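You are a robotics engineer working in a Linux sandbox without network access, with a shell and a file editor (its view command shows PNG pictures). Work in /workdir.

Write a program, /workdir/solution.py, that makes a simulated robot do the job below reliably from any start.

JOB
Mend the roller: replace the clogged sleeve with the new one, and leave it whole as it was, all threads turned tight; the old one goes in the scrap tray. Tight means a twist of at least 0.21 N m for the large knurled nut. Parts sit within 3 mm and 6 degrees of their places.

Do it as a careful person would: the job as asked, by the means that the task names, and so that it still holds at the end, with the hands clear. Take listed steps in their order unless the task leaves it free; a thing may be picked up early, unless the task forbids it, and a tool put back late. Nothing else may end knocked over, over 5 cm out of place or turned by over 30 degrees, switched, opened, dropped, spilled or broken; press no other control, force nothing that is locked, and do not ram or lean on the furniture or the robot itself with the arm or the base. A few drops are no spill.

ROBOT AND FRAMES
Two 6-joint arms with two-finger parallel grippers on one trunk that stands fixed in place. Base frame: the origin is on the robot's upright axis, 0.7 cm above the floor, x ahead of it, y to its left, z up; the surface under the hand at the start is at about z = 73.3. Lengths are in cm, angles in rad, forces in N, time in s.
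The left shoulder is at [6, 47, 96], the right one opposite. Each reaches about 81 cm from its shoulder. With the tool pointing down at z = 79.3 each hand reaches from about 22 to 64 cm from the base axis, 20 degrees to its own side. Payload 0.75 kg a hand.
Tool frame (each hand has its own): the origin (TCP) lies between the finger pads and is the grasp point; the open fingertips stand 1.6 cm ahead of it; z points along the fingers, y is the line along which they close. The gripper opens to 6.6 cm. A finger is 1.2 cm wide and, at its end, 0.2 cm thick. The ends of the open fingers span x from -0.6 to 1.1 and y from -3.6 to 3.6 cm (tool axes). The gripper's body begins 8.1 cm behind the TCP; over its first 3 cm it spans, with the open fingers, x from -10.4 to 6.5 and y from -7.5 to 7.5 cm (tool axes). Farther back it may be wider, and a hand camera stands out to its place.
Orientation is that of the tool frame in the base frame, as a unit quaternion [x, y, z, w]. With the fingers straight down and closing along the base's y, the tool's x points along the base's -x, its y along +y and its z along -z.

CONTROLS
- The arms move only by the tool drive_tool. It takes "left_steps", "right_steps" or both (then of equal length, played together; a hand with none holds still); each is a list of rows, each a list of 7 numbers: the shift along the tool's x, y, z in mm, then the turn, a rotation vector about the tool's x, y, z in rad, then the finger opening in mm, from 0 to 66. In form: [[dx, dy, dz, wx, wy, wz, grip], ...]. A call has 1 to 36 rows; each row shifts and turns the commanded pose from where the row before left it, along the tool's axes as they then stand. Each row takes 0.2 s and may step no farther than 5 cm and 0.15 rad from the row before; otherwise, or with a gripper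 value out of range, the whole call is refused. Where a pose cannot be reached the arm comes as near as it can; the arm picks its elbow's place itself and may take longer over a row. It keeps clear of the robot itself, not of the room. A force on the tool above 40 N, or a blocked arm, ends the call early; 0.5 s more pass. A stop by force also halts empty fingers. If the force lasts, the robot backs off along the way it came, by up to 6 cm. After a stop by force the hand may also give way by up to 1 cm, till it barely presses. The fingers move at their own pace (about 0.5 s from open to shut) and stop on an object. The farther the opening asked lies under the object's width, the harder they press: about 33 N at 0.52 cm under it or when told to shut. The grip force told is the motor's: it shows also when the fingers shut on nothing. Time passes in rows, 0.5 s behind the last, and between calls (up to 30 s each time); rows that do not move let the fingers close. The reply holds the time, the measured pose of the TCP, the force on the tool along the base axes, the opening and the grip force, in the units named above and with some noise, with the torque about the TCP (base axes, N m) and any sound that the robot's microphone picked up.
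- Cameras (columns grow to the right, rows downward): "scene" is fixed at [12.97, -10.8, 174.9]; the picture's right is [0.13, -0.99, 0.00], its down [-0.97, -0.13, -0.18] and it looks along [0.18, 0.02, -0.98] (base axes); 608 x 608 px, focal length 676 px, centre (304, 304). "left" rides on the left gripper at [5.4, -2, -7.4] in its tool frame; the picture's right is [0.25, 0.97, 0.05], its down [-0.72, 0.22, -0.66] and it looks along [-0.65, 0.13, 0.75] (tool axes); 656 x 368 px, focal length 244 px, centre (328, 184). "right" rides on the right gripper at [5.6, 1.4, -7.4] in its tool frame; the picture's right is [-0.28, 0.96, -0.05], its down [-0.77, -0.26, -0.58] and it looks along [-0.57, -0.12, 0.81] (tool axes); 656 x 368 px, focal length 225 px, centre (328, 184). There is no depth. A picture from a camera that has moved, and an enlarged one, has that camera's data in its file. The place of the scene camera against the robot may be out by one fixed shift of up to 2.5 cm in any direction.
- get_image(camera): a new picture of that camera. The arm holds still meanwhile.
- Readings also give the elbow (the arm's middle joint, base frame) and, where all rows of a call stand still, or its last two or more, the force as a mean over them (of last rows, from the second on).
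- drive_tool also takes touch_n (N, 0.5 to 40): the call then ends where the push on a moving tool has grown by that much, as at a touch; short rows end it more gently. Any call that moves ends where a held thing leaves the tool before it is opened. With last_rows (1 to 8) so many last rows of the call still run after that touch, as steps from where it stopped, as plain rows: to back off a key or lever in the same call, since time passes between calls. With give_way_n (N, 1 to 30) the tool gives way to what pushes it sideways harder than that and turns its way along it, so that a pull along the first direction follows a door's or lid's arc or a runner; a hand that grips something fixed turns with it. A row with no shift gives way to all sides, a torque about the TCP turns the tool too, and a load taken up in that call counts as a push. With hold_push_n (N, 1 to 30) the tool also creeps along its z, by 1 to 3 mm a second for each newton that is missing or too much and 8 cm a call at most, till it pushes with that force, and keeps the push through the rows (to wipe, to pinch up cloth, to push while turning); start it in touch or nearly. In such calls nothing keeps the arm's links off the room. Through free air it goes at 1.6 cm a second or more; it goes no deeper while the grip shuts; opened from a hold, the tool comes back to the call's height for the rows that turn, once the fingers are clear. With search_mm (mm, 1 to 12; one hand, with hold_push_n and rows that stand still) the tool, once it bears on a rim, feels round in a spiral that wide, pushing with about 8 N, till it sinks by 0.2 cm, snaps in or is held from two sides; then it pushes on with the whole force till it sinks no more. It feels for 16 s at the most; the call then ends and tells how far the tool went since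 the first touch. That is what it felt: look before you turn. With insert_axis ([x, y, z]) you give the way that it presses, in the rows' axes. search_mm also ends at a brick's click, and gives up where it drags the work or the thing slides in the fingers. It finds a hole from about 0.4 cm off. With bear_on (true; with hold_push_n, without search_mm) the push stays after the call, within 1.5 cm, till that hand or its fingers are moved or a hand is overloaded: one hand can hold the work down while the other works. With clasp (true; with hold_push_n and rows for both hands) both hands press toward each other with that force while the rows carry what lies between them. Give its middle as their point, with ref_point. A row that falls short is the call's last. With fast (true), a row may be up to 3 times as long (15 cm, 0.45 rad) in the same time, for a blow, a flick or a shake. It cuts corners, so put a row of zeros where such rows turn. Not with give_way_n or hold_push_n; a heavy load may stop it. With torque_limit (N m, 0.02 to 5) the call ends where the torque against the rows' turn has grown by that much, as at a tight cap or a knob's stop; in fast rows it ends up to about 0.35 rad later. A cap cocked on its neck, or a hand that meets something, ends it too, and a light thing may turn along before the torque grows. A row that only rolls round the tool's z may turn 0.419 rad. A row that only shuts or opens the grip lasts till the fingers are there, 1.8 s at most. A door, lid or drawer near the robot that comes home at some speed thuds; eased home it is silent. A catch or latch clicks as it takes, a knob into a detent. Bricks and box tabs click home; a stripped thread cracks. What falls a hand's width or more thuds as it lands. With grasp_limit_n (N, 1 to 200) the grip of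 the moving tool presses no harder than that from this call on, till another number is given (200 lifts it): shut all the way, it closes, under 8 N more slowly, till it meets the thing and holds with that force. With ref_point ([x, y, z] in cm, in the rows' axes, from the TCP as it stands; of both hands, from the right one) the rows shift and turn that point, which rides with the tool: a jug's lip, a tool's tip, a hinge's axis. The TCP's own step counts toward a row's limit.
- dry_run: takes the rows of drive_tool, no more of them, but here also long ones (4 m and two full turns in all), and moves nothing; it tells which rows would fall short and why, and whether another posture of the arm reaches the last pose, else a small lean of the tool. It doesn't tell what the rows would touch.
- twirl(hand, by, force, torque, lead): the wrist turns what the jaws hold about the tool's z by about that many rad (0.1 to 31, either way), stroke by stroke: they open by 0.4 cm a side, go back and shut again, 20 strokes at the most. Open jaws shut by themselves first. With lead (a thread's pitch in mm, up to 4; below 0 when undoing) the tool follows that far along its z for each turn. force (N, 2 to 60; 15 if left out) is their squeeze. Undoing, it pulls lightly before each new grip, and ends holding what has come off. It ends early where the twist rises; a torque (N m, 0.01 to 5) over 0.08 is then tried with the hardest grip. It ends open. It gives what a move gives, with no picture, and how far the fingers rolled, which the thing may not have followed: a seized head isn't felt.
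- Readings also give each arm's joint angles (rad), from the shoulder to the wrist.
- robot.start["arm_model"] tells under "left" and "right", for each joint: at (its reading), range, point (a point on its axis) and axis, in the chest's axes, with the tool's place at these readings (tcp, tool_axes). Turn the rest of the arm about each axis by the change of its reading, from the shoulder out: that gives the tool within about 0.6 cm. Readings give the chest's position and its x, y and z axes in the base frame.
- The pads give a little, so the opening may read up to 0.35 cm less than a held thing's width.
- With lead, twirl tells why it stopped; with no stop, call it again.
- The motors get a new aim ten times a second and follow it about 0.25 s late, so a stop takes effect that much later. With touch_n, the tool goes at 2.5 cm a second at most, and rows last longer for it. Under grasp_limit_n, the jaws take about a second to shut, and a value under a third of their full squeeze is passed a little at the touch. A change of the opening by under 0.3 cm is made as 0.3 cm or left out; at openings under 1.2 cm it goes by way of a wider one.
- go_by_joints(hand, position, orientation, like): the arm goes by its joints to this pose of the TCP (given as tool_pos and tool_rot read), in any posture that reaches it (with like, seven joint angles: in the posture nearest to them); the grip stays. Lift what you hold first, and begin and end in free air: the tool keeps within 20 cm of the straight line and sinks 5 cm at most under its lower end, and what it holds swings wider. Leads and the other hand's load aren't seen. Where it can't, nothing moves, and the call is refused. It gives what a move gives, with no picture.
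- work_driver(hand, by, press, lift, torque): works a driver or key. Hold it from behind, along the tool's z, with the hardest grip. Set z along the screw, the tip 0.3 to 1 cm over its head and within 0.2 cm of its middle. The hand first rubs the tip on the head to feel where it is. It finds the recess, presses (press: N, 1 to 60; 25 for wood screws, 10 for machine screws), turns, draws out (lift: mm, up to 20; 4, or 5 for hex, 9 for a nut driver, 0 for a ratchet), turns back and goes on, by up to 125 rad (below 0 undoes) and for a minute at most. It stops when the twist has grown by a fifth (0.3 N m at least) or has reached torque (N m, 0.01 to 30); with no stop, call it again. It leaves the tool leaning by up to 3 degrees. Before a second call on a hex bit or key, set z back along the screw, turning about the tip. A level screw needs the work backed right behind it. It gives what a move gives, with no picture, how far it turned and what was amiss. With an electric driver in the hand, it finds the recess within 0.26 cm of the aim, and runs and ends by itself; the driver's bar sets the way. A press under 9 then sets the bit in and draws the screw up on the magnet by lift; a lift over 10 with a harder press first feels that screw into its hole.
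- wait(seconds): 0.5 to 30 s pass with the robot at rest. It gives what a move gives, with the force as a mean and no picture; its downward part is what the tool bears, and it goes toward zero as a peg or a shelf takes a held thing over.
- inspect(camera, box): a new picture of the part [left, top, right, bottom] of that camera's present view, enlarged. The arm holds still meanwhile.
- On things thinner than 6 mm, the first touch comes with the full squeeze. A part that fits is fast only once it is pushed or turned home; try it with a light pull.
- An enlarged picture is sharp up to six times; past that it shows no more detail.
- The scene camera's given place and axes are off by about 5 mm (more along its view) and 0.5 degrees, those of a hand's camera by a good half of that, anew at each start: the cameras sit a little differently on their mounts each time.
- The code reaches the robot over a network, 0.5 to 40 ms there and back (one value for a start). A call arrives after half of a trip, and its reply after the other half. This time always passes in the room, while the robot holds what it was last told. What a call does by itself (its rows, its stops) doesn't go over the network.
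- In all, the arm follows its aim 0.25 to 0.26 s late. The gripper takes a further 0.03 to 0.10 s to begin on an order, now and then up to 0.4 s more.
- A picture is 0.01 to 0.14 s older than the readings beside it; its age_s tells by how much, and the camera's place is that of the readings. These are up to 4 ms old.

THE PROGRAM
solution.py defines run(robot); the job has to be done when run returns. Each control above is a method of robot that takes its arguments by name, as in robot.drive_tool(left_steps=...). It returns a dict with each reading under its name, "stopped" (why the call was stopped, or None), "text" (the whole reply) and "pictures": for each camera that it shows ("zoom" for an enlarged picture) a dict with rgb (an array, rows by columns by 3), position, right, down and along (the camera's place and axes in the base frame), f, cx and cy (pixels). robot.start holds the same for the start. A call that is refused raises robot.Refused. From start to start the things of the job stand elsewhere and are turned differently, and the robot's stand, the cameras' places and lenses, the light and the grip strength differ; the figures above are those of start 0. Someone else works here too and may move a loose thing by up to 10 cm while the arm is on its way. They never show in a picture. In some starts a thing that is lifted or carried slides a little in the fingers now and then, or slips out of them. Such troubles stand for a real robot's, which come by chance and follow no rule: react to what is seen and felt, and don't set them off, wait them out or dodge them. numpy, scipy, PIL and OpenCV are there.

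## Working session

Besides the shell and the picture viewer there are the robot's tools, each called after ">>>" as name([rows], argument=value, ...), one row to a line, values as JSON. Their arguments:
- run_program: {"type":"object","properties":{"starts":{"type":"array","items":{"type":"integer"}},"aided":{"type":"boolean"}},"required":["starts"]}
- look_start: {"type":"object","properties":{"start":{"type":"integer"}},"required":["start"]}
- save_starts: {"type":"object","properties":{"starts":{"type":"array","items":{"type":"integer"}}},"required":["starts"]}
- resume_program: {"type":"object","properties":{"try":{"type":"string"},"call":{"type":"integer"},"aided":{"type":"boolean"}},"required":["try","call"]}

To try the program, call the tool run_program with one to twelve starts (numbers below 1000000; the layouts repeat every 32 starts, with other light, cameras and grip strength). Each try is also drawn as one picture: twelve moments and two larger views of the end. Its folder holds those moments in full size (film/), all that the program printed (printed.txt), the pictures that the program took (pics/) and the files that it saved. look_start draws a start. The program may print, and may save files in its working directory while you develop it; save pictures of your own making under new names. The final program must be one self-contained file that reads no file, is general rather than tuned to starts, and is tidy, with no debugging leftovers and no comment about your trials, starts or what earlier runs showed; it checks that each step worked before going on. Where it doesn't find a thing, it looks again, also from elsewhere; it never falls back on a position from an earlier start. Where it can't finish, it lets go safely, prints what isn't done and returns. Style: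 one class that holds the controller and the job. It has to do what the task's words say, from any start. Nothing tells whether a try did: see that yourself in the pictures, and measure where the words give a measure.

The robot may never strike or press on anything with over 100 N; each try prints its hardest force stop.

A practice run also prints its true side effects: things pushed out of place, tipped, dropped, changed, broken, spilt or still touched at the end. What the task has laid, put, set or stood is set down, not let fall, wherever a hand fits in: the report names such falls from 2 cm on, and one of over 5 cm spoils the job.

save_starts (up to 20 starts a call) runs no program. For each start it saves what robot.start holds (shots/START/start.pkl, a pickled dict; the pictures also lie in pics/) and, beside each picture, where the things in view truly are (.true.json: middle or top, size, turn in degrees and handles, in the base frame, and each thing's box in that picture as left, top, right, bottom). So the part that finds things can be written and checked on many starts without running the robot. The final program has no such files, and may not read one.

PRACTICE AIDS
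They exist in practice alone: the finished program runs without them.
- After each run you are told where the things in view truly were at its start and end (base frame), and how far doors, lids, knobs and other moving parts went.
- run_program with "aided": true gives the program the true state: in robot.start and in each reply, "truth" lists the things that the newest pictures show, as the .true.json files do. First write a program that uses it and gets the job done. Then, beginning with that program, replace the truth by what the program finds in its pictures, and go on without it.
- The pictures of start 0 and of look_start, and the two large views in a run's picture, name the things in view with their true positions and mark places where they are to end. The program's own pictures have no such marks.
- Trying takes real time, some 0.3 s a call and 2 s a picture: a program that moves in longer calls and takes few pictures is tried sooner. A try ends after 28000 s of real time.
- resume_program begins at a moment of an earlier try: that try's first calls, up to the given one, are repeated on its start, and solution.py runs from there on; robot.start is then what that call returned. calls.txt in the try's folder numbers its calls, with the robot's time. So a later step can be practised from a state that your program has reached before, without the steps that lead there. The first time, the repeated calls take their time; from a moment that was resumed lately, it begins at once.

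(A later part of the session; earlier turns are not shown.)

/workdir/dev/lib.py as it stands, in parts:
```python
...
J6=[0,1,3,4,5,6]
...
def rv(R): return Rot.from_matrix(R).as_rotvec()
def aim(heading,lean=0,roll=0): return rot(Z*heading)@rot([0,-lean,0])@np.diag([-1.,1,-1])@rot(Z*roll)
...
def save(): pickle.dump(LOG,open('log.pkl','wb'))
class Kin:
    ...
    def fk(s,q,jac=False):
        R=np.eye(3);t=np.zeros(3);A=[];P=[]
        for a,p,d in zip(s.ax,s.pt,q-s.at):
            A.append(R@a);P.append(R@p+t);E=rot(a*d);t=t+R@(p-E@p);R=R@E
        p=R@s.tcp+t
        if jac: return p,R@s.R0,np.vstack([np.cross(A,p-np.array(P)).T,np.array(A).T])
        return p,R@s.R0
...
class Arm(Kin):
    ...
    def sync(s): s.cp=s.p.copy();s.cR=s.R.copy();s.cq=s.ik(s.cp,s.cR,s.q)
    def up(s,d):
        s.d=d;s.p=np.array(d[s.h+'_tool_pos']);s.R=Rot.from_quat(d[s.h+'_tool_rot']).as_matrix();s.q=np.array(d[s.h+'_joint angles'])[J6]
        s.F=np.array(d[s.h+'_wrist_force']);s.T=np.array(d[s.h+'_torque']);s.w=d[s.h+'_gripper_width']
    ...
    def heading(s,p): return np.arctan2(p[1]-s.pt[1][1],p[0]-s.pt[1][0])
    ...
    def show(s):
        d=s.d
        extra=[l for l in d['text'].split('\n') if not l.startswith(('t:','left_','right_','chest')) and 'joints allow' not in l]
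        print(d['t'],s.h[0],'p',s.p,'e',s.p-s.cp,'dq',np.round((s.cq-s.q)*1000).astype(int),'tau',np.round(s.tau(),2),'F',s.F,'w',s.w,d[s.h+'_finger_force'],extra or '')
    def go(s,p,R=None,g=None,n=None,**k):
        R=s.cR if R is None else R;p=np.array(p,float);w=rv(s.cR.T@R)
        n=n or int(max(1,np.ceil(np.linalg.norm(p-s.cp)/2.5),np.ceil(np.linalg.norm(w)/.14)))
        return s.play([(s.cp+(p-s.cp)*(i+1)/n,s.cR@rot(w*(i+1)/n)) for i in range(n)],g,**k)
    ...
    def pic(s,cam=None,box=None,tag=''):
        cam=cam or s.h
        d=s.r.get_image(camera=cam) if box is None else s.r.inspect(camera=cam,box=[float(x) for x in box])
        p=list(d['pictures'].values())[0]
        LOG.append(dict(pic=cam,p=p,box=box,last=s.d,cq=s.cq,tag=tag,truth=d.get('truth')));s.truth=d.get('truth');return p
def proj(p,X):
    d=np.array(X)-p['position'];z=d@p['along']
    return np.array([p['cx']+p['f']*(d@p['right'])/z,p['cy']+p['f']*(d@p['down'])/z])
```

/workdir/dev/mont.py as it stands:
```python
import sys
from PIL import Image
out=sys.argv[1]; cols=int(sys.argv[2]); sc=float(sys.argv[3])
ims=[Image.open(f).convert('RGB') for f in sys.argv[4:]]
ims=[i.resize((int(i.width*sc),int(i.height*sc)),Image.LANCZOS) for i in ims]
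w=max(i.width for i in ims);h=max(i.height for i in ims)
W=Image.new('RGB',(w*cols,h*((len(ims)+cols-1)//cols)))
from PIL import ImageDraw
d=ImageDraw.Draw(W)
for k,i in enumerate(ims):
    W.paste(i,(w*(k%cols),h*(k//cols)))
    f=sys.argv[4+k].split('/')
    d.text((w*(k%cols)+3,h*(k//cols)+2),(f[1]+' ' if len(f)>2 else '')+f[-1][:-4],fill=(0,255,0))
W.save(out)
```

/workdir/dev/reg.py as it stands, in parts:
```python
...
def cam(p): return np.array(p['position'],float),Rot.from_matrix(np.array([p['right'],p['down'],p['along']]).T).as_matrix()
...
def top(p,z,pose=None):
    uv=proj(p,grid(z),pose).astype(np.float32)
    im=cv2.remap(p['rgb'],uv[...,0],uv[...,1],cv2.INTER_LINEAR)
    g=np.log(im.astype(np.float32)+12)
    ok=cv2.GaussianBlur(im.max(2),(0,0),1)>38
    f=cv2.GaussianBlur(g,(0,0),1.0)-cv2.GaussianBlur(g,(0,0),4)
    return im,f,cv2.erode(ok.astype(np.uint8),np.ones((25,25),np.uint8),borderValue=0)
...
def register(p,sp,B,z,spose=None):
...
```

>>> run_program(starts=[0,8], aided=true)

```text
start 0: the program ran to its end; ended at 86 s after 137 calls; force stops 0; side effects: none; picture: runs/007_start0/film.png
truly, at the start (base frame, cm): new sleeve middle [39.5, -22.4, 79.1], turned -85.0 degrees; blue end disc middle [37.2, -2.4, 88.6], turned -86.0 degrees; steel bush middle [37.2, -2.4, 90.2], turned -86.0 degrees; large knurled nut middle [37.2, -2.4, 92.0], turned 149.0 degrees; black tip cap middle [37.2, -2.4, 94.1], turned -86.0 degrees; clogged sleeve middle [37.2, -2.4, 83.9], turned -86.0 degrees; scrap top [26.4, -21.8, 74.7], turned 86.0 degrees; paint roller frame middle [36.7, 5.1, 84.1], turned -86.0 degrees; scrap tray middle [26.4, -21.8, 75.5], turned 86.0 degrees; roller job board middle [34.2, -5.0, 73.8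], turned -93.0 degrees; roller leaflet middle [68.9, -6.6, 86.6], turned -79.0 degrees
truly, at the end (base frame, cm): new sleeve middle [39.5, -22.4, 79.1], turned -85.0 degrees; blue end disc middle [37.2, -2.4, 88.6], turned -86.0 degrees; steel bush middle [37.2, -2.4, 90.2], turned -86.0 degrees; large knurled nut middle [37.2, -2.4, 92.0], turned 149.0 degrees; black tip cap middle [37.2, -2.4, 94.1], turned -86.0 degrees; clogged sleeve middle [37.2, -2.4, 83.9], turned -86.0 degrees; scrap top [26.4, -21.8, 74.7], turned 86.0 degrees; roller job board middle [34.2, -5.0, 73.8], turned -93.0 degrees; paint roller frame middle [36.7, 5.1, 84.1], turned -86.0 degrees; scrap tray middle [26.4, -21.8, 75.5], turned 86.0 degrees; roller leaflet middle [68.9, -6.6, 86.6], turned -79.0 degrees
4 -2.7] w 6.59 0.0 
69.5 r p [ 42.07 -11.73  99.58] e [-0.135  0.071 -0.511] dq [ -3 -11   2   0 -11  -1] tau [0.29 1.34 1.04 0.1  0.32 0.08] F [-0.7  0.4 -2.4] w 6.59 0.0 
70.6 r p [ 42.07 -11.73  99.58] e [ 0.002  0.204 -0.45 ] dq [ -3 -11   2   0  -1  -1] tau [-0.19  0.32 -1.44  0.02 -1.3   0.09] F [ 4.7  4.3 -0.4] w 6.59 0.1 
71.7 r p [ 41.91 -11.92  99.5 ] e [-0.022  0.147 -0.471] dq [ -3 -11   2   0  -3  -1] tau [ 0.29  0.21 -0.79  0.27 -0.77  0.11] F [ 2.   3.  -0.4] w 6.59 0.0 
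72.8 r p [ 41.84 -12.03  99.45] e [ 0.046  0.17  -0.464] dq [  1 -11   2  -3   0   4] tau [-0.03  0.63 -0.53  0.   -0.77  0.08] F [ 2.5  2.6 -1.3] w 6.59 0.0 
74.0 r p [ 42.   -11.99  99.5 ] e [ 0.    0.01 -0.5 ] dq [  1 -11   2   0  -6   4] tau [-0.04  0.37 -0.89 -0.03 -0.73  0.05] F [ 3.3  3.3 -0.1] w 6.59 0.0 
joint 5
75.1 r p [ 42.03 -11.98  99.51] e [ 0.03  0.02 -0.49] dq [  1 -11   2   0  -4   6] tau [-0.08  0.15 -1.61 -0.06 -1.18 -0.11] F [5.2 4.5 0.5] w 6.59 0.1 
76.2 r p [ 42.03 -11.98  99.51] e [ 0.03  0.02 -0.49] dq [  1 -11   2   0  -4  -4] tau [-0.1   0.85  0.17  0.05 -0.3   0.06] F [ 1.2  1.  -1.8] w 6.59 0.1 
77.3 r p [ 42.03 -11.98  99.51] e [ 0.03  0.02 -0.49] dq [  1 -11   2   0  -4  -5] tau [ 0.12  0.71  0.28  0.05 -0.13  0.05] F [ 0.3  0.8 -1.5] w 6.59 0.1 
78.5 r p [ 41.99 -12.02  99.5 ] e [-0.01 -0.02 -0.5 ] dq [  1 -11   2   0  -8  -3] tau [0.33 1.26 1.69 0.13 0.67 0.06] F [-2.9 -1.7 -3. ] w 6.59 0.0 
79.6 r p [ 42.05 -12.04  99.51] e [ 0.05 -0.04 -0.49] dq [  1 -11   2   3  -6  -9] tau [0.26 0.38 0.23 0.28 0.09 0.13] F [-0.3  0.7 -0.5] w 6.59 0.0 
80.7 r p [ 42.11 -11.95  99.54] e [ 0.11  0.05 -0.46] dq [  1 -11   2   3  -1  -3] tau [-0.26 -0.67 -2.08 -0.09 -1.35  0.11] F [4.6 4.1 1.6] w 6.59 0.0 
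81.8 r p [ 42.11 -11.95  99.54] e [ 0.11  0.05 -0.46] dq [  1 -11   2   3  -1  -8] tau [-0.   -0.14 -1.77  0.01 -1.27  0.08] F [4.6 4.7 0.8] w 6.59 0.0 
83.0 r p [ 42.   -12.06  99.49] e [ 0.   -0.06 -0.51] dq [  1 -11   2   3 -10   3] tau [-0.22  1.2   2.36 -0.19  1.19 -0.12] F [-3.9 -4.7 -3.1] w 6.59 0.0 
84.1 r p [ 42.04 -12.03  99.5 ] e [ 0.04 -0.03 -0.5 ] dq [  1 -11   2   3  -8   4] tau [ 0.1   0.34  0.45 -0.    0.28 -0.1 ] F [-0.5 -0.5 -0.5] w 6.59 0.0 
85.2 r p [ 42.08 -11.99  99.51] e [ 0.08  0.01 -0.49] dq [  1 -11   2   3  -4   2] tau [-0.21  0.1  -0.4  -0.15 -0.23 -0.1 ] F [1.9 1.  0.3] w 6.59 0.0 
86.3 r p [ 42.04 -11.96  99.51] e [ 0.04  0.04 -0.49] dq [  1 -11   2   0  -4  -6] tau [0.31 0.59 0.84 0.11 0.33 0.06] F [-1.8 -0.7 -1.5] w 6.59 0.1

start 8: the program ran to its end; ended at 86 s after 137 calls; force stops 0; side effects: none; picture: runs/007_start8/film.png
truly, at the start (base frame, cm): new sleeve middle [43.4, -23.2, 80.7], turned -2.0 degrees; blue end disc middle [37.2, 1.3, 90.6], turned -88.0 degrees; steel bush middle [37.2, 1.3, 92.4], turned -88.0 degrees; large knurled nut middle [37.2, 1.3, 94.2], turned -105.0 degrees; black tip cap middle [37.2, 1.3, 96.3], turned -88.0 degrees; clogged sleeve middle [37.2, 1.3, 85.7], turned -88.0 degrees; scrap top [30.0, -14.7, 76.0], turned 165.0 degrees; paint roller frame middle [36.9, 9.2, 86.0], turned -88.0 degrees; scrap tray middle [30.0, -14.7, 76.8], turned 165.0 degrees; roller job board middle [32.1, -2.0, 75.2], turned -93.0 degrees
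truly, at the end (base frame, cm): blue end disc middle [37.2, 1.3, 80.8], turned -88.0 degrees; new sleeve middle [43.4, -23.2, 80.7], turned -2.0 degrees; blue end disc middle [37.2, 1.3, 90.6], turned -88.0 degrees; steel bush middle [37.2, 1.3, 92.4], turned -88.0 degrees; large knurled nut middle [37.2, 1.3, 94.2], turned -105.0 degrees; black tip cap middle [37.2, 1.3, 96.3], turned -88.0 degrees; clogged sleeve middle [37.2, 1.3, 85.7], turned -88.0 degrees; scrap top [30.0, -14.7, 76.0], turned 165.0 degrees; scrap tray middle [30.0, -14.7, 76.8], turned 165.0 degrees; roller job board middle [32.1, -2.0, 75.2], turned -93.0 degrees; roller leaflet middle [66.0, -0.8, 88.0], turned -81.0 degrees; paint roller frame middle [36.9, 9.2, 86.0], turned -88.0 degrees
0.127 -0.4  ] dq [-2 -9 -1 -7 -1 -1] tau [ 0.62 -0.3  -1.31  0.23 -0.74  0.1 ] F [2.2 4.2 1.3] w 6.61 0.0 
69.6 r p [ 41.97 -11.74  99.7 ] e [-0.235  0.061 -0.39 ] dq [-2 -9  1 -7 -8 -1] tau [0.36 1.87 3.36 0.15 1.7  0.09] F [-6.4 -5.  -4.5] w 6.61 0.0 
70.7 r p [ 41.98 -11.73  99.71] e [-0.088  0.204 -0.32 ] dq [-2 -9  1 -7  2 -1] tau [ 0.15 -0.45 -1.82  0.12 -1.08  0.09] F [4.  4.6 1.7] w 6.61 0.1 
71.9 r p [ 41.92 -11.78  99.64] e [-0.011  0.287 -0.331] dq [-2 -9  1 -7  5 -1] tau [-0.22 -0.76 -2.71  0.04 -1.78  0.1 ] F [6.2 5.7 2. ] w 6.61 0.1 
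73.0 r p [ 41.75 -11.93  99.59] e [-0.044  0.27  -0.324] dq [-2 -9  1 -7  5 -1] tau [ 0.   -0.25 -1.62  0.16 -1.22  0.09] F [3.8 3.9 0.6] w 6.61 0.1 
74.1 r p [ 41.9  -11.77  99.69] e [-0.1   0.23 -0.31] dq [-2 -9  1 -7  2 -1] tau [ 0.45 -0.63 -2.45  0.19 -1.51  0.1 ] F [4.9 6.4 2.1] w 6.61 0.1 
joint 5
75.2 r p [ 41.87 -11.82  99.67] e [-0.13  0.18 -0.33] dq [-2 -9  1 -7 -2  4] tau [-0.16  0.19 -0.2  -0.03 -0.11 -0.06] F [1.4 0.7 0.1] w 6.61 0.1 
76.4 r p [ 41.87 -11.82  99.67] e [-0.13  0.18 -0.33] dq [-2 -9  1 -7 -2 -4] tau [ 0.25 -0.34 -0.44  0.12 -0.07  0.1 ] F [0.2 1.2 1.1] w 6.61 0.1 
77.5 r p [ 41.86 -11.77  99.68] e [-0.14  0.23 -0.32] dq [-2 -9  1 -9  0 -5] tau [-0.05 -1.   -2.42  0.03 -1.31  0.11] F [4.8 4.9 2.8] w 6.61 0.1 
78.6 r p [ 41.87 -11.82  99.67] e [-0.13  0.18 -0.33] dq [-2 -9  1 -7 -2 -8] tau [-0.18  0.03 -0.68  0.12 -0.64  0.15] F [ 1.9  1.7 -0.2] w 6.61 0.0 
79.7 r p [ 41.86 -11.77  99.68] e [-0.14  0.23 -0.32] dq [-2 -9  1 -9  0 -7] tau [ 0.16 -0.62 -1.86  0.06 -1.03  0.1 ] F [3.7 4.4 2. ] w 6.61 0.0 
80.8 r p [ 41.87 -11.81  99.67] e [-0.13  0.19 -0.33] dq [ -2  -9   1  -7  -2 -10] tau [-0.07 -0.02 -0.71  0.17 -0.64  0.18] F [ 1.7  1.9 -0.1] w 6.61 0.0 
82.0 r p [ 41.8  -11.87  99.61] e [-0.2   0.13 -0.39] dq [-2 -9  1 -7 -5 -2] tau [-0.01  0.77  1.36  0.2   0.63  0.2 ] F [-2.6 -2.1 -2. ] w 6.61 0.1 
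83.1 r p [ 41.84 -11.79  99.66] e [-0.16  0.21 -0.34] dq [-2 -9  1 -7 -2  5] tau [ 0.13  0.16  0.23  0.04 -0.01 -0.08] F [-0.5 -0.4 -0.7] w 6.61 0.1 
84.2 r p [ 41.89 -11.84  99.66] e [-0.11  0.16 -0.34] dq [-2 -9  1 -3 -2  9] tau [-0.    0.15  0.2  -0.02  0.07 -0.12] F [-0.1 -0.5 -0.4] w 6.61 0.1 
85.3 r p [ 41.83 -11.81  99.64] e [-0.17  0.19 -0.36] dq [-2 -9  1 -7 -3  6] tau [ 0.29  1.06  1.38 -0.08  0.5  -0.16] F [-2.1 -1.6 -2.6] w 6.61 0.1 
86.5 r p [ 41.91 -11.87  99.61] e [-0.09  0.13 -0.39] dq [-2 -9  1 -3 -2 -6] tau [-0.09 -0.   -0.97 -0.02 -0.67  0.07] F [2.8 2.7 0.5] w 6.61 0.0
```

```bash
cd /workdir; ls runs
```

```text
002_start1
005_start5
006_start0
007_start0
007_start8
```

```bash
cd /workdir; cat > dev/an1.py <<'E'
import sys;sys.path.insert(0,'dev')
from reg import *
from lib import Kin,J6,rv
run=sys.argv[1]
L=pickle.load(open(f'runs/{run}/log.pkl','rb'))
st=pickle.load(open('shots/0/start.pkl','rb'));K=Kin(st['arm_model']['right'],np.array(st['chest position']))
P=[l for l in L if 'pic' in l];z=float(sys.argv[2])
sp=P[0]['p'];B=top(sp,z)
o=register(P[1]['p'],sp,B,z);p0=P[1]['p'];pose0=o[0];B=top(p0,z,pose0)
q0=np.array(P[1]['last']['right_joint angles'])[J6];t0=np.array(P[1]['last']['right_tool_pos'])
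c0,R0=cam(p0);off=R0.T@(t0-c0)
J=K.fk(q0,True)[2]
I=lambda v:' '.join('%4d'%x for x in np.round(v*1000))
for l in P[1:]:
    p=l['p'];pose=register(p,p0,B,z,pose0)[0]
    dx=np.r_[pose[0]+pose[1]@off-pose0[0]-pose0[1]@off,rv(pose[1]@pose0[1].T)]
    q=np.array(l['last']['right_joint angles'])[J6]
    j=l['tag'][0]
    print(j,'cmd %4d'%round(1000*(l['cq']-q0)[j]),'| read',I(q-q0),'| true',I(np.linalg.solve(J,dx)),'| dp',(dx[:3]-(np.array(l['last']['right_tool_pos'])-t0)))
E
head -1 runs/007_start0/printed.txt; sed -n 6p runs/007_start0/printed.txt;  python3 dev/an1.py 007_start0 73.3
```

```text
[-0.025  0.008  0.065] [-0.    -0.004 -0.004]
[-0.033 -0.003 -0.037]
0 cmd    7 | read    0    0    0    0    0    0 | true    0    0    0    0    0    0 | dp [-0.001 -0.001 -0.007]
0 cmd    3 | read    0    0    0    2    1   -5 | true    1    0    1    1    0   -4 | dp [-0.022 -0.002 -0.001]
0 cmd   -1 | read    0    0    7    0   -7   -5 | true   -1    3    3    2   -4   -6 | dp [ 0.02   0.009 -0.012]
0 cmd   -5 | read    0    0    8   -2   -7   -5 | true   -1    3    4   -1   -3   -7 | dp [ 0.038 -0.003 -0.008]
0 cmd   -9 | read   -4    0    8   -2   -6   -5 | true   -5    4    1   -1    0   -7 | dp [0.092 0.001 0.006]
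0 cmd  -13 | read   -9    0    8   -2   -6   -5 | true  -10    0    8   -1   -6   -7 | dp [ 0.033 -0.057 -0.002]
0 cmd  -17 | read  -11    0    8   -3   -6   -5 | true  -13   -1   10   -3   -7   -7 | dp [ 0.015 -0.089 -0.001]
0 cmd   -9 | read  -11    0    8   -3   -2   -3 | true  -14    0    8   -2   -1   -6 | dp [ 0.038 -0.069 -0.02 ]
0 cmd   -1 | read   -6    0    8   -2   -7   -3 | true   -6    0   10   -1   -8   -4 | dp [-0.014 -0.031 -0.02 ]
0 cmd    7 | read    7    0   10   -5   -7    0 | true    4    5    4   -3   -2   -2 | dp [ 0.087  0.013 -0.021]
0 cmd   -5 | read    3    0   10   -5    3    0 | true    1    9   -5   -1   15   -3 | dp [0.134 0.06  0.049]
1 cmd   14 | read    3   10   10   -5   -4    0 | true   -2   27  -17    1   17   -5 | dp [0.28  0.119 0.054]
1 cmd    9 | read    3   10   10   -5    0    0 | true   -2   29  -20    1   25   -5 | dp [0.273 0.126 0.073]
1 cmd    4 | read    3   10   10   -5    1    0 | true   -7   30  -29    9   36  -13 | dp [0.388 0.034 0.258]
1 cmd   -1 | read   -2   10   10   -2    1    0 | true   -7   27  -17    5   23   -7 | dp [0.271 0.092 0.037]
1 cmd   -6 | read   -2   10   10    0   -2    0 | true   -8   30  -26    8   28   -8 | dp [0.333 0.117 0.182]
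1 cmd  -11 | read   -2   10   10    0   -2    0 | true   -9   30  -29    9   32   -8 | dp [0.365 0.119 0.216]
1 cmd  -16 | read   -2    3   10   -3   -4   -1 | true   -5    9    2    0    2   -5 | dp [ 0.144  0.022 -0.027]
1 cmd   -6 | read   -2    3   10   -3   -6    0 | true   -5   12   -5   -1    8   -3 | dp [0.175 0.063 0.033]
1 cmd    4 | read   -2    3   10   -3   -2    0 | true   -3    4   11   -2   -3   -3 | dp [ 0.045 -0.02  -0.047]
1 cmd   14 | read   -2   10   10   -3   -2    0 | true   -4   11   11   -1   -2   -3 | dp [ 0.031 -0.022 -0.058]
1 cmd   -1 | read   -2   10   10   -2    0    0 | true   -7   21   -7    4   12   -8 | dp [ 0.228  0.027 -0.018]
2 cmd   46 | read   -2   10   40   -2   -7    0 | true  -22   60  -66   27   86  -22 | dp [0.955 0.288 0.742]
2 cmd   36 | read   -2   10   40    0   -7    0 | true  -10   43  -21   10   44  -10 | dp [0.559 0.245 0.21 ]
2 cmd   26 | read   -2   10   34   -3   -6    0 | true  -18   51  -51   19   68  -18 | dp [0.798 0.222 0.556]
2 cmd   16 | read   -2   10   27   -2   -4   -1 | true  -16   45  -44   18   58  -18 | dp [0.704 0.18  0.438]
2 cmd    6 | read   -2   10   14    0   -2   -1 | true   -6   26  -15    5   22   -7 | dp [0.27  0.106 0.067]
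2 cmd   -4 | read   -2   10    7    2   -4   -3 | true   -6   18   -5    6    7   -9 | dp [ 0.204 -0.006 -0.026]
2 cmd  -14 | read   -2   10   -6    0   -4   -1 | true   -4   13  -10    2   -1   -5 | dp [ 0.057  0.001 -0.032]
2 cmd    6 | read   -2   10    5   -2  -11   -3 | true   -6   22  -17    4    7   -6 | dp [0.221 0.092 0.113]
2 cmd   26 | read   -2   10   17    2   -7   -5 | true   -4   10   20    2   -8   -6 | dp [ 0.022 -0.021 -0.055]
2 cmd   46 | read   -2   10   34   -2   -4   -5 | true  -12   49  -39   11   57  -13 | dp [0.673 0.336 0.289]
2 cmd   16 | read   -2   10   17    0   -4   -5 | true  -12   36  -33   12   39  -15 | dp [0.499 0.146 0.282]
3 cmd   15 | read   -2   10   17    7   -6   -5 | true  -14   36  -35   23   39  -18 | dp [0.532 0.117 0.334]
3 cmd   10 | read   -2   10   17    9   -6   -5 | true  -10   38  -34   19   37  -12 | dp [0.483 0.205 0.257]
3 cmd    5 | read   -2   10   14    3   -4   -5 | true   -7   26  -14    9   20   -9 | dp [0.27  0.103 0.092]
3 cmd    0 | read   -2   10   14    3   -4   -5 | true   -7   29  -18    8   22   -9 | dp [0.304 0.137 0.089]
3 cmd   -5 | read   -2   10   14    0   -4   -5 | true  -10   30  -20    8   23  -13 | dp [0.37  0.113 0.066]
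3 cmd  -10 | read   -2   10   14   -3   -7   -5 | true   -7   27  -15    2   15  -11 | dp [0.29  0.112 0.085]
3 cmd  -15 | read   -4   10   14  -16   -9   -5 | true   -6   29  -19  -13   19   -6 | dp [0.289 0.187 0.129]
3 cmd   -5 | read   -2   10   14  -10   -7   -3 | true   -8   28  -17   -4   19   -9 | dp [0.304 0.127 0.091]
3 cmd    5 | read   -2   10   14    2   -9   -3 | true   -4   10   16    2  -10   -4 | dp [ 0.    -0.022 -0.035]
3 cmd   15 | read   -2   10   14   10   -9   -3 | true   -8   27  -15   16   15   -9 | dp [0.319 0.122 0.053]
3 cmd    0 | read   -2   10   14   -2   -9   -3 | true   -8   28  -17    4   17   -9 | dp [0.307 0.122 0.086]
4 cmd    5 | read   -2   10   14   -2    5   -3 | true   -7   29  -18    3   29   -7 | dp [0.327 0.161 0.081]
4 cmd    0 | read   -2   10   15    0    5   -3 | true   -7   31  -24    5   36   -7 | dp [0.315 0.203 0.118]
4 cmd   -5 | read   -2   10   15    0   -2   -3 | true   -8   28  -17    6   23   -8 | dp [0.311 0.135 0.061]
4 cmd  -10 | read   -2   10   14    0   -7   -3 | true   -4   10   16    1   -9   -4 | dp [ 0.018  0.002 -0.036]
4 cmd  -15 | read   -2   10   14    0   -6   -3 | true   -5   12   12    2   -4   -5 | dp [ 0.054  0.    -0.029]
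4 cmd  -20 | read   -2   10   14    0   -9   -3 | true   -8   25  -12    6   11  -10 | dp [0.294 0.08  0.05 ]
4 cmd  -25 | read   -2   10   14    0  -14   -3 | true   -7   21   -3    5   -2   -8 | dp [ 0.203  0.043 -0.001]
4 cmd  -15 | read   -2   10   14    0  -14   -3 | true   -5   15    7    3  -10   -6 | dp [ 0.089 -0.004 -0.019]
4 cmd   -5 | read   -2   10   14    0   -2   -3 | true  -10   34  -33    9   36  -10 | dp [0.413 0.178 0.215]
4 cmd    5 | read   -6   10   14    3    5   -8 | true   -6   11   12    5    6   -9 | dp [ 0.03  -0.018 -0.015]
4 cmd  -10 | read   -6   10   14    0   -4   -8 | true  -11   33  -30    8   32  -13 | dp [0.379 0.191 0.21 ]
5 cmd   20 | read   -6   10   14    0   -6   14 | true  -10   29  -20    6   22    9 | dp [0.324 0.14  0.096]
5 cmd   12 | read   -6   10   14    0   -6   16 | true   -6   11   13    1   -4   14 | dp [ 0.021 -0.003 -0.024]
5 cmd    4 | read   -6   10   14    0   -6    9 | true   -7   10   15    2   -6    6 | dp [ 0.026 -0.034 -0.045]
5 cmd   -4 | read   -6   10   14    0   -2   -1 | true  -11   28  -18    7   24   -8 | dp [0.327 0.11  0.103]
5 cmd  -12 | read   -6   10   14   -3   -4   -3 | true  -10   26  -14    3   19   -8 | dp [0.283 0.106 0.069]
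5 cmd  -20 | read   -6   10   14   -3   -9  -17 | true   -9   26  -14    1   12  -21 | dp [0.293 0.115 0.059]
5 cmd  -28 | read   -6   10   14   -3   -9  -20 | true   -9   27  -17    1   15  -25 | dp [0.297 0.144 0.09 ]
5 cmd  -12 | read   -6   10   14   -3    0  -15 | true  -11   23   -8    3   17  -23 | dp [0.272 0.013 0.019]
5 cmd    4 | read   -6   10   14   -3   -2    0 | true  -11   34  -33    4   35   -2 | dp [0.383 0.205 0.231]
5 cmd   20 | read   -6   10   14   -3   -6   18 | true  -12   32  -29    7   30   10 | dp [0.38  0.136 0.225]
5 cmd   -4 | read   -6   10   14    0   -6    2 | true  -12   34  -32    8   32   -2 | dp [0.403 0.178 0.224]
```

```bash
cd /workdir; cat > dev/an2.py <<'E'
import sys;sys.path.insert(0,'dev')
from reg import *
from lib import Kin,J6,rv
run=sys.argv[1]
L=pickle.load(open(f'runs/{run}/log.pkl','rb'))
P=[l for l in L if 'pic' in l];z=float(sys.argv[2])
sp=P[0]['p'];B=top(sp,z);o=[]
for l in P[1:]:
    p=l['p'];pose=register(p,sp,B,z)[0];c,R=cam(p);dR=pose[1]@R.T;tp=np.array(l['last']['right_tool_pos'])
    o.append([*(pose[0]+dR@(tp-c)-tp),*np.degrees(rv(dR)),*(R.T@(tp-c))])
o=np.array(o);print(np.median(o,0),o.std(0));print(o[:11])
E
python3 dev/an2.py 007_start0 73.3
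cat > solution.py <<'E'
import sys,time;sys.path.insert(0,'/workdir/dev')
from lib import *
sys.stdout=open('out.txt','w')
def run(robot):
  try: job(robot)
  finally: save();sys.stdout.flush()
def job(robot):
    T={t['name']:t for t in robot.start['truth']}
    R=Arm(robot,'right');L=Arm(robot,'left')
    c=np.array(T['black tip cap']['centre'])
    A,O=(R,L) if c[1]<0 else (L,R)
    L.go([25,50,112.],aim(0));R.go([25,-50,112.],aim(0))
    sp=R.pic('scene')
    ho=O.heading(c);u=np.array([np.cos(ho),np.sin(ho),0])
    O.go(c-u*22+Z*8,aim(ho,1.0));O.go(c-u*16-Z*4,aim(ho,1.0))
    def look(X=None):
        X=A.p if X is None else X
        uv=proj(sp,X);A.pic('scene',[uv[0]-60,uv[1]-60,uv[0]+60,uv[1]+60])
        p=O.pic();uv=proj(p,X)
        if 80<uv[0]<570 and 50<uv[1]<310:O.pic(box=[uv[0]-80,uv[1]-45,uv[0]+80,uv[1]+45])
        A.pic()
        S={t['name']:t for t in A.truth+O.truth}
        print('   ',[(k[-5:],t['centre'],t['yaw'],t['tilt']) for k,t in S.items() if k in('black tip cap','large knurled nut','paint roller frame')])
    h=A.heading(c);Rd=aim(h)
    A.go(c+Z*8,Rd,g=40);A.go(c+Z*4);
    for i in range(6): A.up(robot.wait(seconds=.5));A.show()
    A.go(c+Z*1.0);A.go(A.cp+(c+Z*.8-A.p));look()
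    A.go(A.cp,g=0);look()
    for i in range(10): A.go(A.cp+Z*.4)
    look()
    bz=T['paint roller frame']['foot_top_z'][0]
    pk=c*[1,1,0]+[-12,0,bz]
    A.go([*pk[:2],A.cp[2]]);A.go(pk+Z*4)
    A.go(pk+Z*1,touch_n=3,n=10);look();A.go(A.cp,g=45);look();A.go([*pk[:2],c[2]+4]);A.go(c+Z*4);look()
    n=np.array(T['large knurled nut']['centre'])
    A.go(n+Z*1.2);A.go(A.cp+(n+Z*1.-A.p));look()
    for i in range(8):
        d=robot.twirl(hand=A.h,by=-6,lead=-2.5);A.up(d);A.show();print(A.q);look()
        if d[A.h+'_finger_force']>3: break
    A.sync();A.go(A.cp+Z*3,g=0);look()
E
```

```text
[ 2.595 -0.077  0.103 -0.231 -2.601  4.324 -0.152  0.391  9.516] [0.024 0.019 0.016 0.047 0.058 0.02  0.012 0.016 0.016]
[[ 2.643 -0.039  0.11  -0.293 -2.575  4.312 -0.141  0.383  9.531]
 [ 2.603 -0.049  0.133 -0.284 -2.669  4.284 -0.145  0.409  9.525]
 [ 2.602 -0.082  0.107 -0.256 -2.656  4.289 -0.148  0.415  9.526]
 [ 2.622 -0.058  0.112 -0.29  -2.598  4.315 -0.144  0.411  9.528]
 [ 2.595 -0.089  0.119 -0.27  -2.639  4.312 -0.146  0.399  9.498]
 [ 2.605 -0.068  0.124 -0.307 -2.622  4.302 -0.133  0.396  9.513]
 [ 2.572 -0.077  0.129 -0.296 -2.622  4.285 -0.116  0.399  9.51 ]
 [ 2.597 -0.084  0.127 -0.364 -2.56   4.296 -0.16   0.405  9.489]
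 [ 2.588 -0.088  0.108 -0.285 -2.66   4.286 -0.16   0.409  9.526]
 [ 2.589 -0.051  0.105 -0.275 -2.614  4.309 -0.135  0.391  9.515]
 [ 2.607 -0.057  0.108 -0.282 -2.554  4.319 -0.156  0.379  9.522]]
```

>>> run_program(starts=[4], aided=true)

```text
start 4: the program ran to its end; ended at 198 s after 75 calls; force stops 0; side effects: rl nut is still touched; picture: runs/008_start4/film.png
truly, at the start (base frame, cm): new sleeve middle [48.0, -21.4, 80.2], turned -70.0 degrees; blue end disc middle [40.5, -9.8, 89.8], turned -88.0 degrees; steel bush middle [40.5, -9.8, 91.5], turned -88.0 degrees; large knurled nut middle [40.5, -9.8, 93.0], turned -88.0 degrees; black tip cap middle [40.5, -9.8, 95.3], turned -88.0 degrees; clogged sleeve middle [40.5, -9.8, 85.1], turned -88.0 degrees; scrap top [28.2, -28.0, 75.8], turned 176.0 degrees; paint roller frame middle [40.2, -2.3, 85.3], turned -88.0 degrees; scrap tray middle [28.2, -28.0, 76.7], turned 176.0 degrees; roller job board middle [35.6, -9.1, 75.0], turned -93.0 degrees
truly, at the end (base frame, cm): blue end disc middle [39.9, -10.2, 80.3], turned -132.0 degrees; new sleeve middle [48.0, -21.4, 80.2], turned -70.0 degrees; blue end disc middle [39.9, -10.2, 89.8], turned -177.0 degrees; steel bush middle [40.0, -10.2, 91.4], turned -173.0 degrees; large knurled nut middle [39.9, -10.2, 93.1], turned -66.0 degrees; black tip cap middle [28.6, -9.2, 76.3], turned -100.0 degrees; clogged sleeve middle [39.9, -10.2, 85.1], turned -132.0 degrees; scrap top [28.2, -28.0, 75.8], turned 176.0 degrees; paint roller frame middle [40.0, -2.7, 85.3], turned -90.0 degrees; roller job board middle [35.6, -9.1, 75.0], turned -93.0 degrees; scrap tray middle [28.2, -28.0, 76.7], turned 176.0 degrees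; roller leaflet middle [69.5, -11.3, 87.8], turned -106.0 degrees
```

```bash
cd /workdir; cat runs/008_start4/out.txt | sed 's/  */ /g'; ls runs/008_start4/pics/*.png | sed 's/.*\///' | tr '\n' ' '
```

```text
4.6 l p [ 24.81 50.05 111.37] e [-0.19 0.05 -0.63] dq [ 27 -2 -20 -21 4 18] tau [0.19 0.58 1.1 0.21 0.11 0.12] F [-0.3 -1.7 -3.5] w 6.6 0.1 
7.3 r p [ 24.98 -49.84 111.84] e [-0.02 0.16 -0.16] dq [ 3 3 -8 -10 6 -2] tau [-0.08 0.05 -1.04 -0.06 -0.76 0.13] F [ 3.2 -0.2 1.7] w 6.6 0.1 
11.2 l p [ 29.08 9.65 103. ] e [ 0.001 0.647 -0.3 ] dq [ 6 11 -20 32 -2 -40] tau [-0.02 0.33 2.83 0.08 1.33 0.08] F [-4.4 6.9 -1.7] w 6.6 0.0 
13.0 l p [31.94 4.2 91.4 ] e [-0.254 0.325 0.1 ] dq [ -6 13 -11 -55 -11 46] tau [ 0.61 -1.07 1.52 -0.07 0.5 -0.02] F [-5.1 6.1 3.2] w 6.6 0.0 
17.1 r p [ 40.59 -10.05 103.28] e [ 0.09 -0.25 -0.02] dq [ 3 1 -2 5 -4 -4] tau [-0.13 1.96 4.12 0.04 3.06 0.14] F [-10.9 -11.6 -6.4] w 4.0 0.0 
18.0 r p [40.84 -9.83 98.66] e [ 0.34 -0.03 -0.64] dq [ 3 -24 20 5 -14 -4] tau [ 0.05 -1. -3.63 0.12 -2.86 0.1 ] F [ 9.9 11. 2.9] w 4.0 0.0 
19.0 r p [40.82 -9.85 98.58] e [ 0.32 -0.05 -0.72] dq [ 3 -24 18 5 -10 -4] tau [-0.62 -0.71 -3.72 -0.14 -3.07 0.06] F [11.8 11. 2.5] w 4.0 0.0 
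20.0 r p [40.82 -9.85 98.58] e [ 0.32 -0.05 -0.72] dq [ 3 -24 18 5 -10 -4] tau [-0.24 -0.91 -3.85 -0.01 -3.08 0.08] F [11.3 11.6 2.9] w 4.0 0.0 
21.1 r p [40.82 -9.85 98.58] e [ 0.32 -0.05 -0.72] dq [ 3 -24 18 5 -10 -4] tau [ 0.03 -0.56 -3.69 0.09 -3.1 0.02] F [11.2 12.1 2.3] w 4.0 0.1 
22.1 r p [40.82 -9.85 98.58] e [ 0.32 -0.05 -0.72] dq [ 3 -24 18 5 -10 -4] tau [-0.25 -0.96 -4.06 0.01 -3.27 0.08] F [11.9 12.2 3. ] w 4.0 0.2 
23.1 r p [40.82 -9.85 98.58] e [ 0.32 -0.05 -0.72] dq [ 3 -24 18 5 -10 -4] tau [-0.35 -0.89 -3.92 -0.06 -3.15 0.04] F [11.8 11.7 2.9] w 4.0 0.0 
24.1 r p [40.82 -9.85 98.58] e [ 0.32 -0.05 -0.72] dq [ 3 -24 18 5 -10 -4] tau [-0.16 -1. -4.05 -0. -3.22 0.06] F [11.7 12.2 3.1] w 4.0 0.1 
25.0 r p [40.73 -9.93 95.49] e [ 0.23 -0.13 -0.81] dq [ 3 -23 10 5 -7 -4] tau [-0.24 -0.74 -4.04 0.01 -3.21 0.04] F [11.5 11.7 1.4] w 4.0 0.0 
25.7 r p [40.34 -9.88 95.55] e [ 0.07 -0.21 -1.36] dq [ 2 -25 -1 5 -4 1] tau [ 0.11 2.23 1.1 0.15 -0.29 -0.05] F [ 0.3 0.5 -4.7] w 4.0 0.2 
 [('d nut', [40.5, -9.8, 93.0], -88.0, 0), ('p cap', [40.5, -9.8, 95.3], -88.0, 0), ('frame', [40.2, -2.3, 85.3], -88.0, 0)]
31.3 r p [40.1 -9.63 95.55] e [-0.17 0.04 -1.36] dq [ -3 -25 -1 -2 -4 1] tau [-0.26 1.04 -2.4 0.18 -2.6 -0.04] F [ 9.8 9.9 -1.8] w 2.24 33.3 
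 [('d nut', [40.5, -9.8, 93.0], -88.0, 0), ('p cap', [40.5, -9.8, 95.3], -88.0, 1), ('frame', [40.2, -2.3, 85.3], -88.0, 0)]
32.1 r p [40.09 -9.64 95.56] e [-0.18 0.03 -1.75] dq [ -3 -26 -13 -2 9 1] tau [ 0.05 3.67 1.3 0.27 -0.92 -0.03] F [ 2.2 2.5 -7.7] w 2.24 33.0 
32.8 r p [39.95 -9.66 95.62] e [-0.32 0.01 -2.09] dq [ -3 -27 -24 -7 15 1] tau [-0.14 7.58 5.99 0.43 1.11 -0.01] F [ -5.2 -6.1 -15.7] w 2.24 33.3 
33.5 r p [39.92 -9.85 96.01] e [-0.35 -0.18 -2.1 ] dq [ 1 -25 -26 -7 7 1] tau [-0.21 5.07 5.85 0.26 2.44 -0.04] F [ -8.9 -10.4 -10.5] w 1.68 32.4 
34.2 r p [39.72 -9.69 96.26] e [-0.55 -0.02 -2.25] dq [ -5 -25 -32 -7 13 1] tau [ 0.27 9.39 8.45 0.35 2.45 -0.06] F [ -9.9 -10.3 -19.2] w 1.68 32.6 
34.9 r p [40.26 -9.91 97.32] e [-0.01 -0.24 -1.59] dq [ 2 -24 -14 0 3 1] tau [-0.13 2.08 0.84 0.02 -0.32 -0.02] F [ 1.5 1.2 -3.9] w 1.64 32.8 ['heard: pop']
35.6 r p [40.36 -9.81 98.1 ] e [ 0.09 -0.14 -1.21] dq [ 2 -20 -6 0 0 1] tau [ 0.77 2.59 1.94 0.35 0.32 -0.08] F [-2.5 -0.7 -5.4] w 1.64 33.1 
36.4 r p [40.35 -9.83 98.71] e [ 0.08 -0.16 -1. ] dq [ 2 -19 0 0 -7 1] tau [-0.51 2.17 1.84 -0.13 0.45 -0.07] F [-1.2 -3. -4.7] w 1.64 32.7 
37.1 r p [40.36 -9.82 99.17] e [ 0.09 -0.15 -0.94] dq [ 2 -18 0 0 -5 1] tau [-0.21 2.3 2.15 -0.03 0.66 -0.1 ] F [-2.4 -3.5 -5.1] w 1.64 32.6 
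37.8 r p [40.36 -9.82 99.76] e [ 0.09 -0.15 -0.75] dq [ 2 -17 5 0 -10 1] tau [-0.18 2.14 2.47 -0. 1.11 -0.09] F [-3.8 -4.9 -4.9] w 1.64 32.7 
38.5 r p [ 40.41 -9.79 100.19] e [ 0.14 -0.12 -0.72] dq [ 2 -16 3 0 -7 1] tau [-0.28 2.43 2.89 -0.06 1.34 -0.07] F [-4.6 -6. -5.7] w 1.64 32.8 
 [('d nut', [40.0, -10.1, 93.0], -90.0, 0), ('p cap', [40.5, -9.7, 99.6], -90.0, 3), ('frame', [39.9, -2.6, 85.3], -90.0, 0)]
40.1 r p [ 28.72 -9.56 100.28] e [ 0.22 0.24 -0.63] dq [ 1 -26 16 3 -8 2] tau [-0.11 0.13 -3.07 -0.05 -2.36 -0.11] F [ 6.9 10.4 1.2] w 1.64 33.2 
42.4 r p [28.68 -9.75 79.88] e [0.18 0.05 0.48] dq [ 1 8 6 7 -10 -1] tau [-0.19 -1.87 -1.71 -0.14 -0.4 -0.11] F [1.9 1.8 3.6] w 1.56 32.9 
45.1 r p [28.74 -9.63 77.15] e [0.24 0.17 0.75] dq [ 1 12 11 7 -19 -3] tau [ 0.21 -0.68 -1.51 0.01 -0.81 -0.06] F [ 1.6 3.3 -0.2] w 1.56 32.9 ["stopped in row 10 (right hand): the force on the tool changed by as much as was asked; the commanded pose now lies on the row's line, as far along as the tool got"]
 [('d nut', [40.0, -10.1, 93.0], -90.0, 0), ('p cap', [28.6, -9.3, 76.5], -101.0, 4), ('frame', [39.9, -2.6, 85.3], -90.0, 0)]
46.1 r p [ 29.26 -10.07 77.3 ] e [ 0.76 -0.27 0.9 ] dq [ 11 15 11 21 -26 -6] tau [-0.28 -1.48 -1.94 -0.2 -0.66 -0.13] F [3. 3. 2.] w 4.44 0.0 
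 [('d nut', [40.0, -10.1, 93.0], -90.0, 0), ('p cap', [28.6, -9.2, 76.3], -100.0, 0), ('frame', [39.9, -2.6, 85.3], -90.0, 0)]
48.7 r p [ 28.5 -10. 99.04] e [ 0. -0.2 -0.26] dq [ -1 -12 9 9 -20 -6] tau [-0.17 2.13 1.13 -0.1 -0.32 0.05] F [ 0.8 0.8 -5. ] w 4.48 0.1 
50.2 r p [ 40.45 -9.83 100.04] e [-0.05 -0.03 0.74] dq [ -3 -2 29 5 -31 -6] tau [ 0.02 1.81 4.17 -0. 2.91 0.13] F [-10.5 -10.9 -5. ] w 4.48 0.1 
 [('d nut', [40.0, -10.1, 93.0], -89.0, 0), ('p cap', [28.6, -9.2, 76.3], -100.0, 0), ('frame', [39.9, -2.6, 85.3], -90.0, 0)]
51.4 r p [40.61 -9.64 95.53] e [0.11 0.16 1.33] dq [ -3 3 37 3 -35 -4] tau [ 0.26 -2.39 -1.57 0.1 -0.08 0.12] F [0.1 1.2 4.9] w 4.48 0.1 
52.2 r p [40.44 -9.81 93.91] e [0.05 0.15 1.24] dq [ -3 5 31 3 -35 -4] tau [ 0.11 -1.86 -1.49 0.02 -0.28 0.1 ] F [1. 1.7 3.8] w 4.48 0.1 
 [('d nut', [40.0, -10.1, 93.0], -89.0, 0), ('p cap', [28.6, -9.2, 76.3], -100.0, 0), ('frame', [39.9, -2.6, 85.3], -90.0, 0)]
124.2 r p [39.44 -9.2 93.61] e [-0.95 0.76 0.94] dq [ -29 -1 33 10 -45 3036] tau [-0.33 0.04 1.49 -0.22 1.15 0. ] F [-3.9 -5.4 -0.1] w 6.56 0.1 ['fingers rolled: -1.169', 'strokes: 4']
[ 0.852 0.565 1.159 -0.01 1.431 -3.037]
 [('d nut', [40.0, -10.1, 93.1], -47.0, 0), ('p cap', [28.6, -9.2, 76.3], -100.0, 0), ('frame', [39.9, -2.6, 85.3], -90.0, 0)]
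196.5 r p [40.75 -8.51 93. ] e [0.36 1.45 0.33] dq [ -23 -33 66 28 -12 3052] tau [-0.64 -0.16 -1.37 -0.51 -1.22 -0.05] F [ 4.6 3.1 -0.3] w 0.0 25.8 ['fingers rolled: 0.0', 'strokes: 1', 'stopped: the grip shut on nothing']
[ 0.846 0.597 1.126 -0.028 1.398 -3.053]
 [('d nut', [39.3, -10.2, 93.2], -66.0, 2), ('p cap', [28.6, -9.2, 76.3], -100.0, 0), ('frame', [39.6, -2.7, 85.5], -90.0, 2)]
197.5 r p [40.27 -8.69 94.88] e [-0.48 -0.18 -1.12] dq [ -2 -14 -13 -9 -7 -4] tau [0.64 3. 1.98 0.23 0.08 0.02] F [-2. -0.3 -6.2] w 0.0 25.7 
 [('d nut', [39.9, -10.2, 93.1], -66.0, 0), ('p cap', [28.6, -9.2, 76.3], -100.0, 0), ('frame', [40.0, -2.7, 85.3], -90.0, 0)]
000_left.png 000_right.png 000_scene.png 004_scene.png 020_zoom.png 021_left.png 022_zoom.png 023_right.png 026_zoom.png 027_left.png 028_zoom.png 029_right.png 041_zoom.png 042_left.png 043_zoom.png 044_right.png 049_zoom.png 050_left.png 051_right.png 053_zoom.png 054_left.png 055_right.png 059_zoom.png 060_left.png 061_zoom.png 062_right.png 065_zoom.png 066_left.png 067_zoom.png 068_right.png 071_zoom.png 072_left.png 073_zoom.png 074_right.png 077_zoom.png 078_left.png 079_zoom.png 080_right.png 082_zoom.png 083_left.png 084_zoom.png 085_right.png 
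```

```bash
cd /workdir; P=runs/008_start4/pics; python3 dev/mont.py dev/m.png 3 0.9 $P/022_zoom.png $P/028_zoom.png $P/043_zoom.png $P/044_right.png $P/061_zoom.png $P/067_zoom.png $P/068_right.png $P/073_zoom.png $P/074_right.png $P/078_left.png $P/079_zoom.png $P/080_right.png
```

```text
(no output)
```

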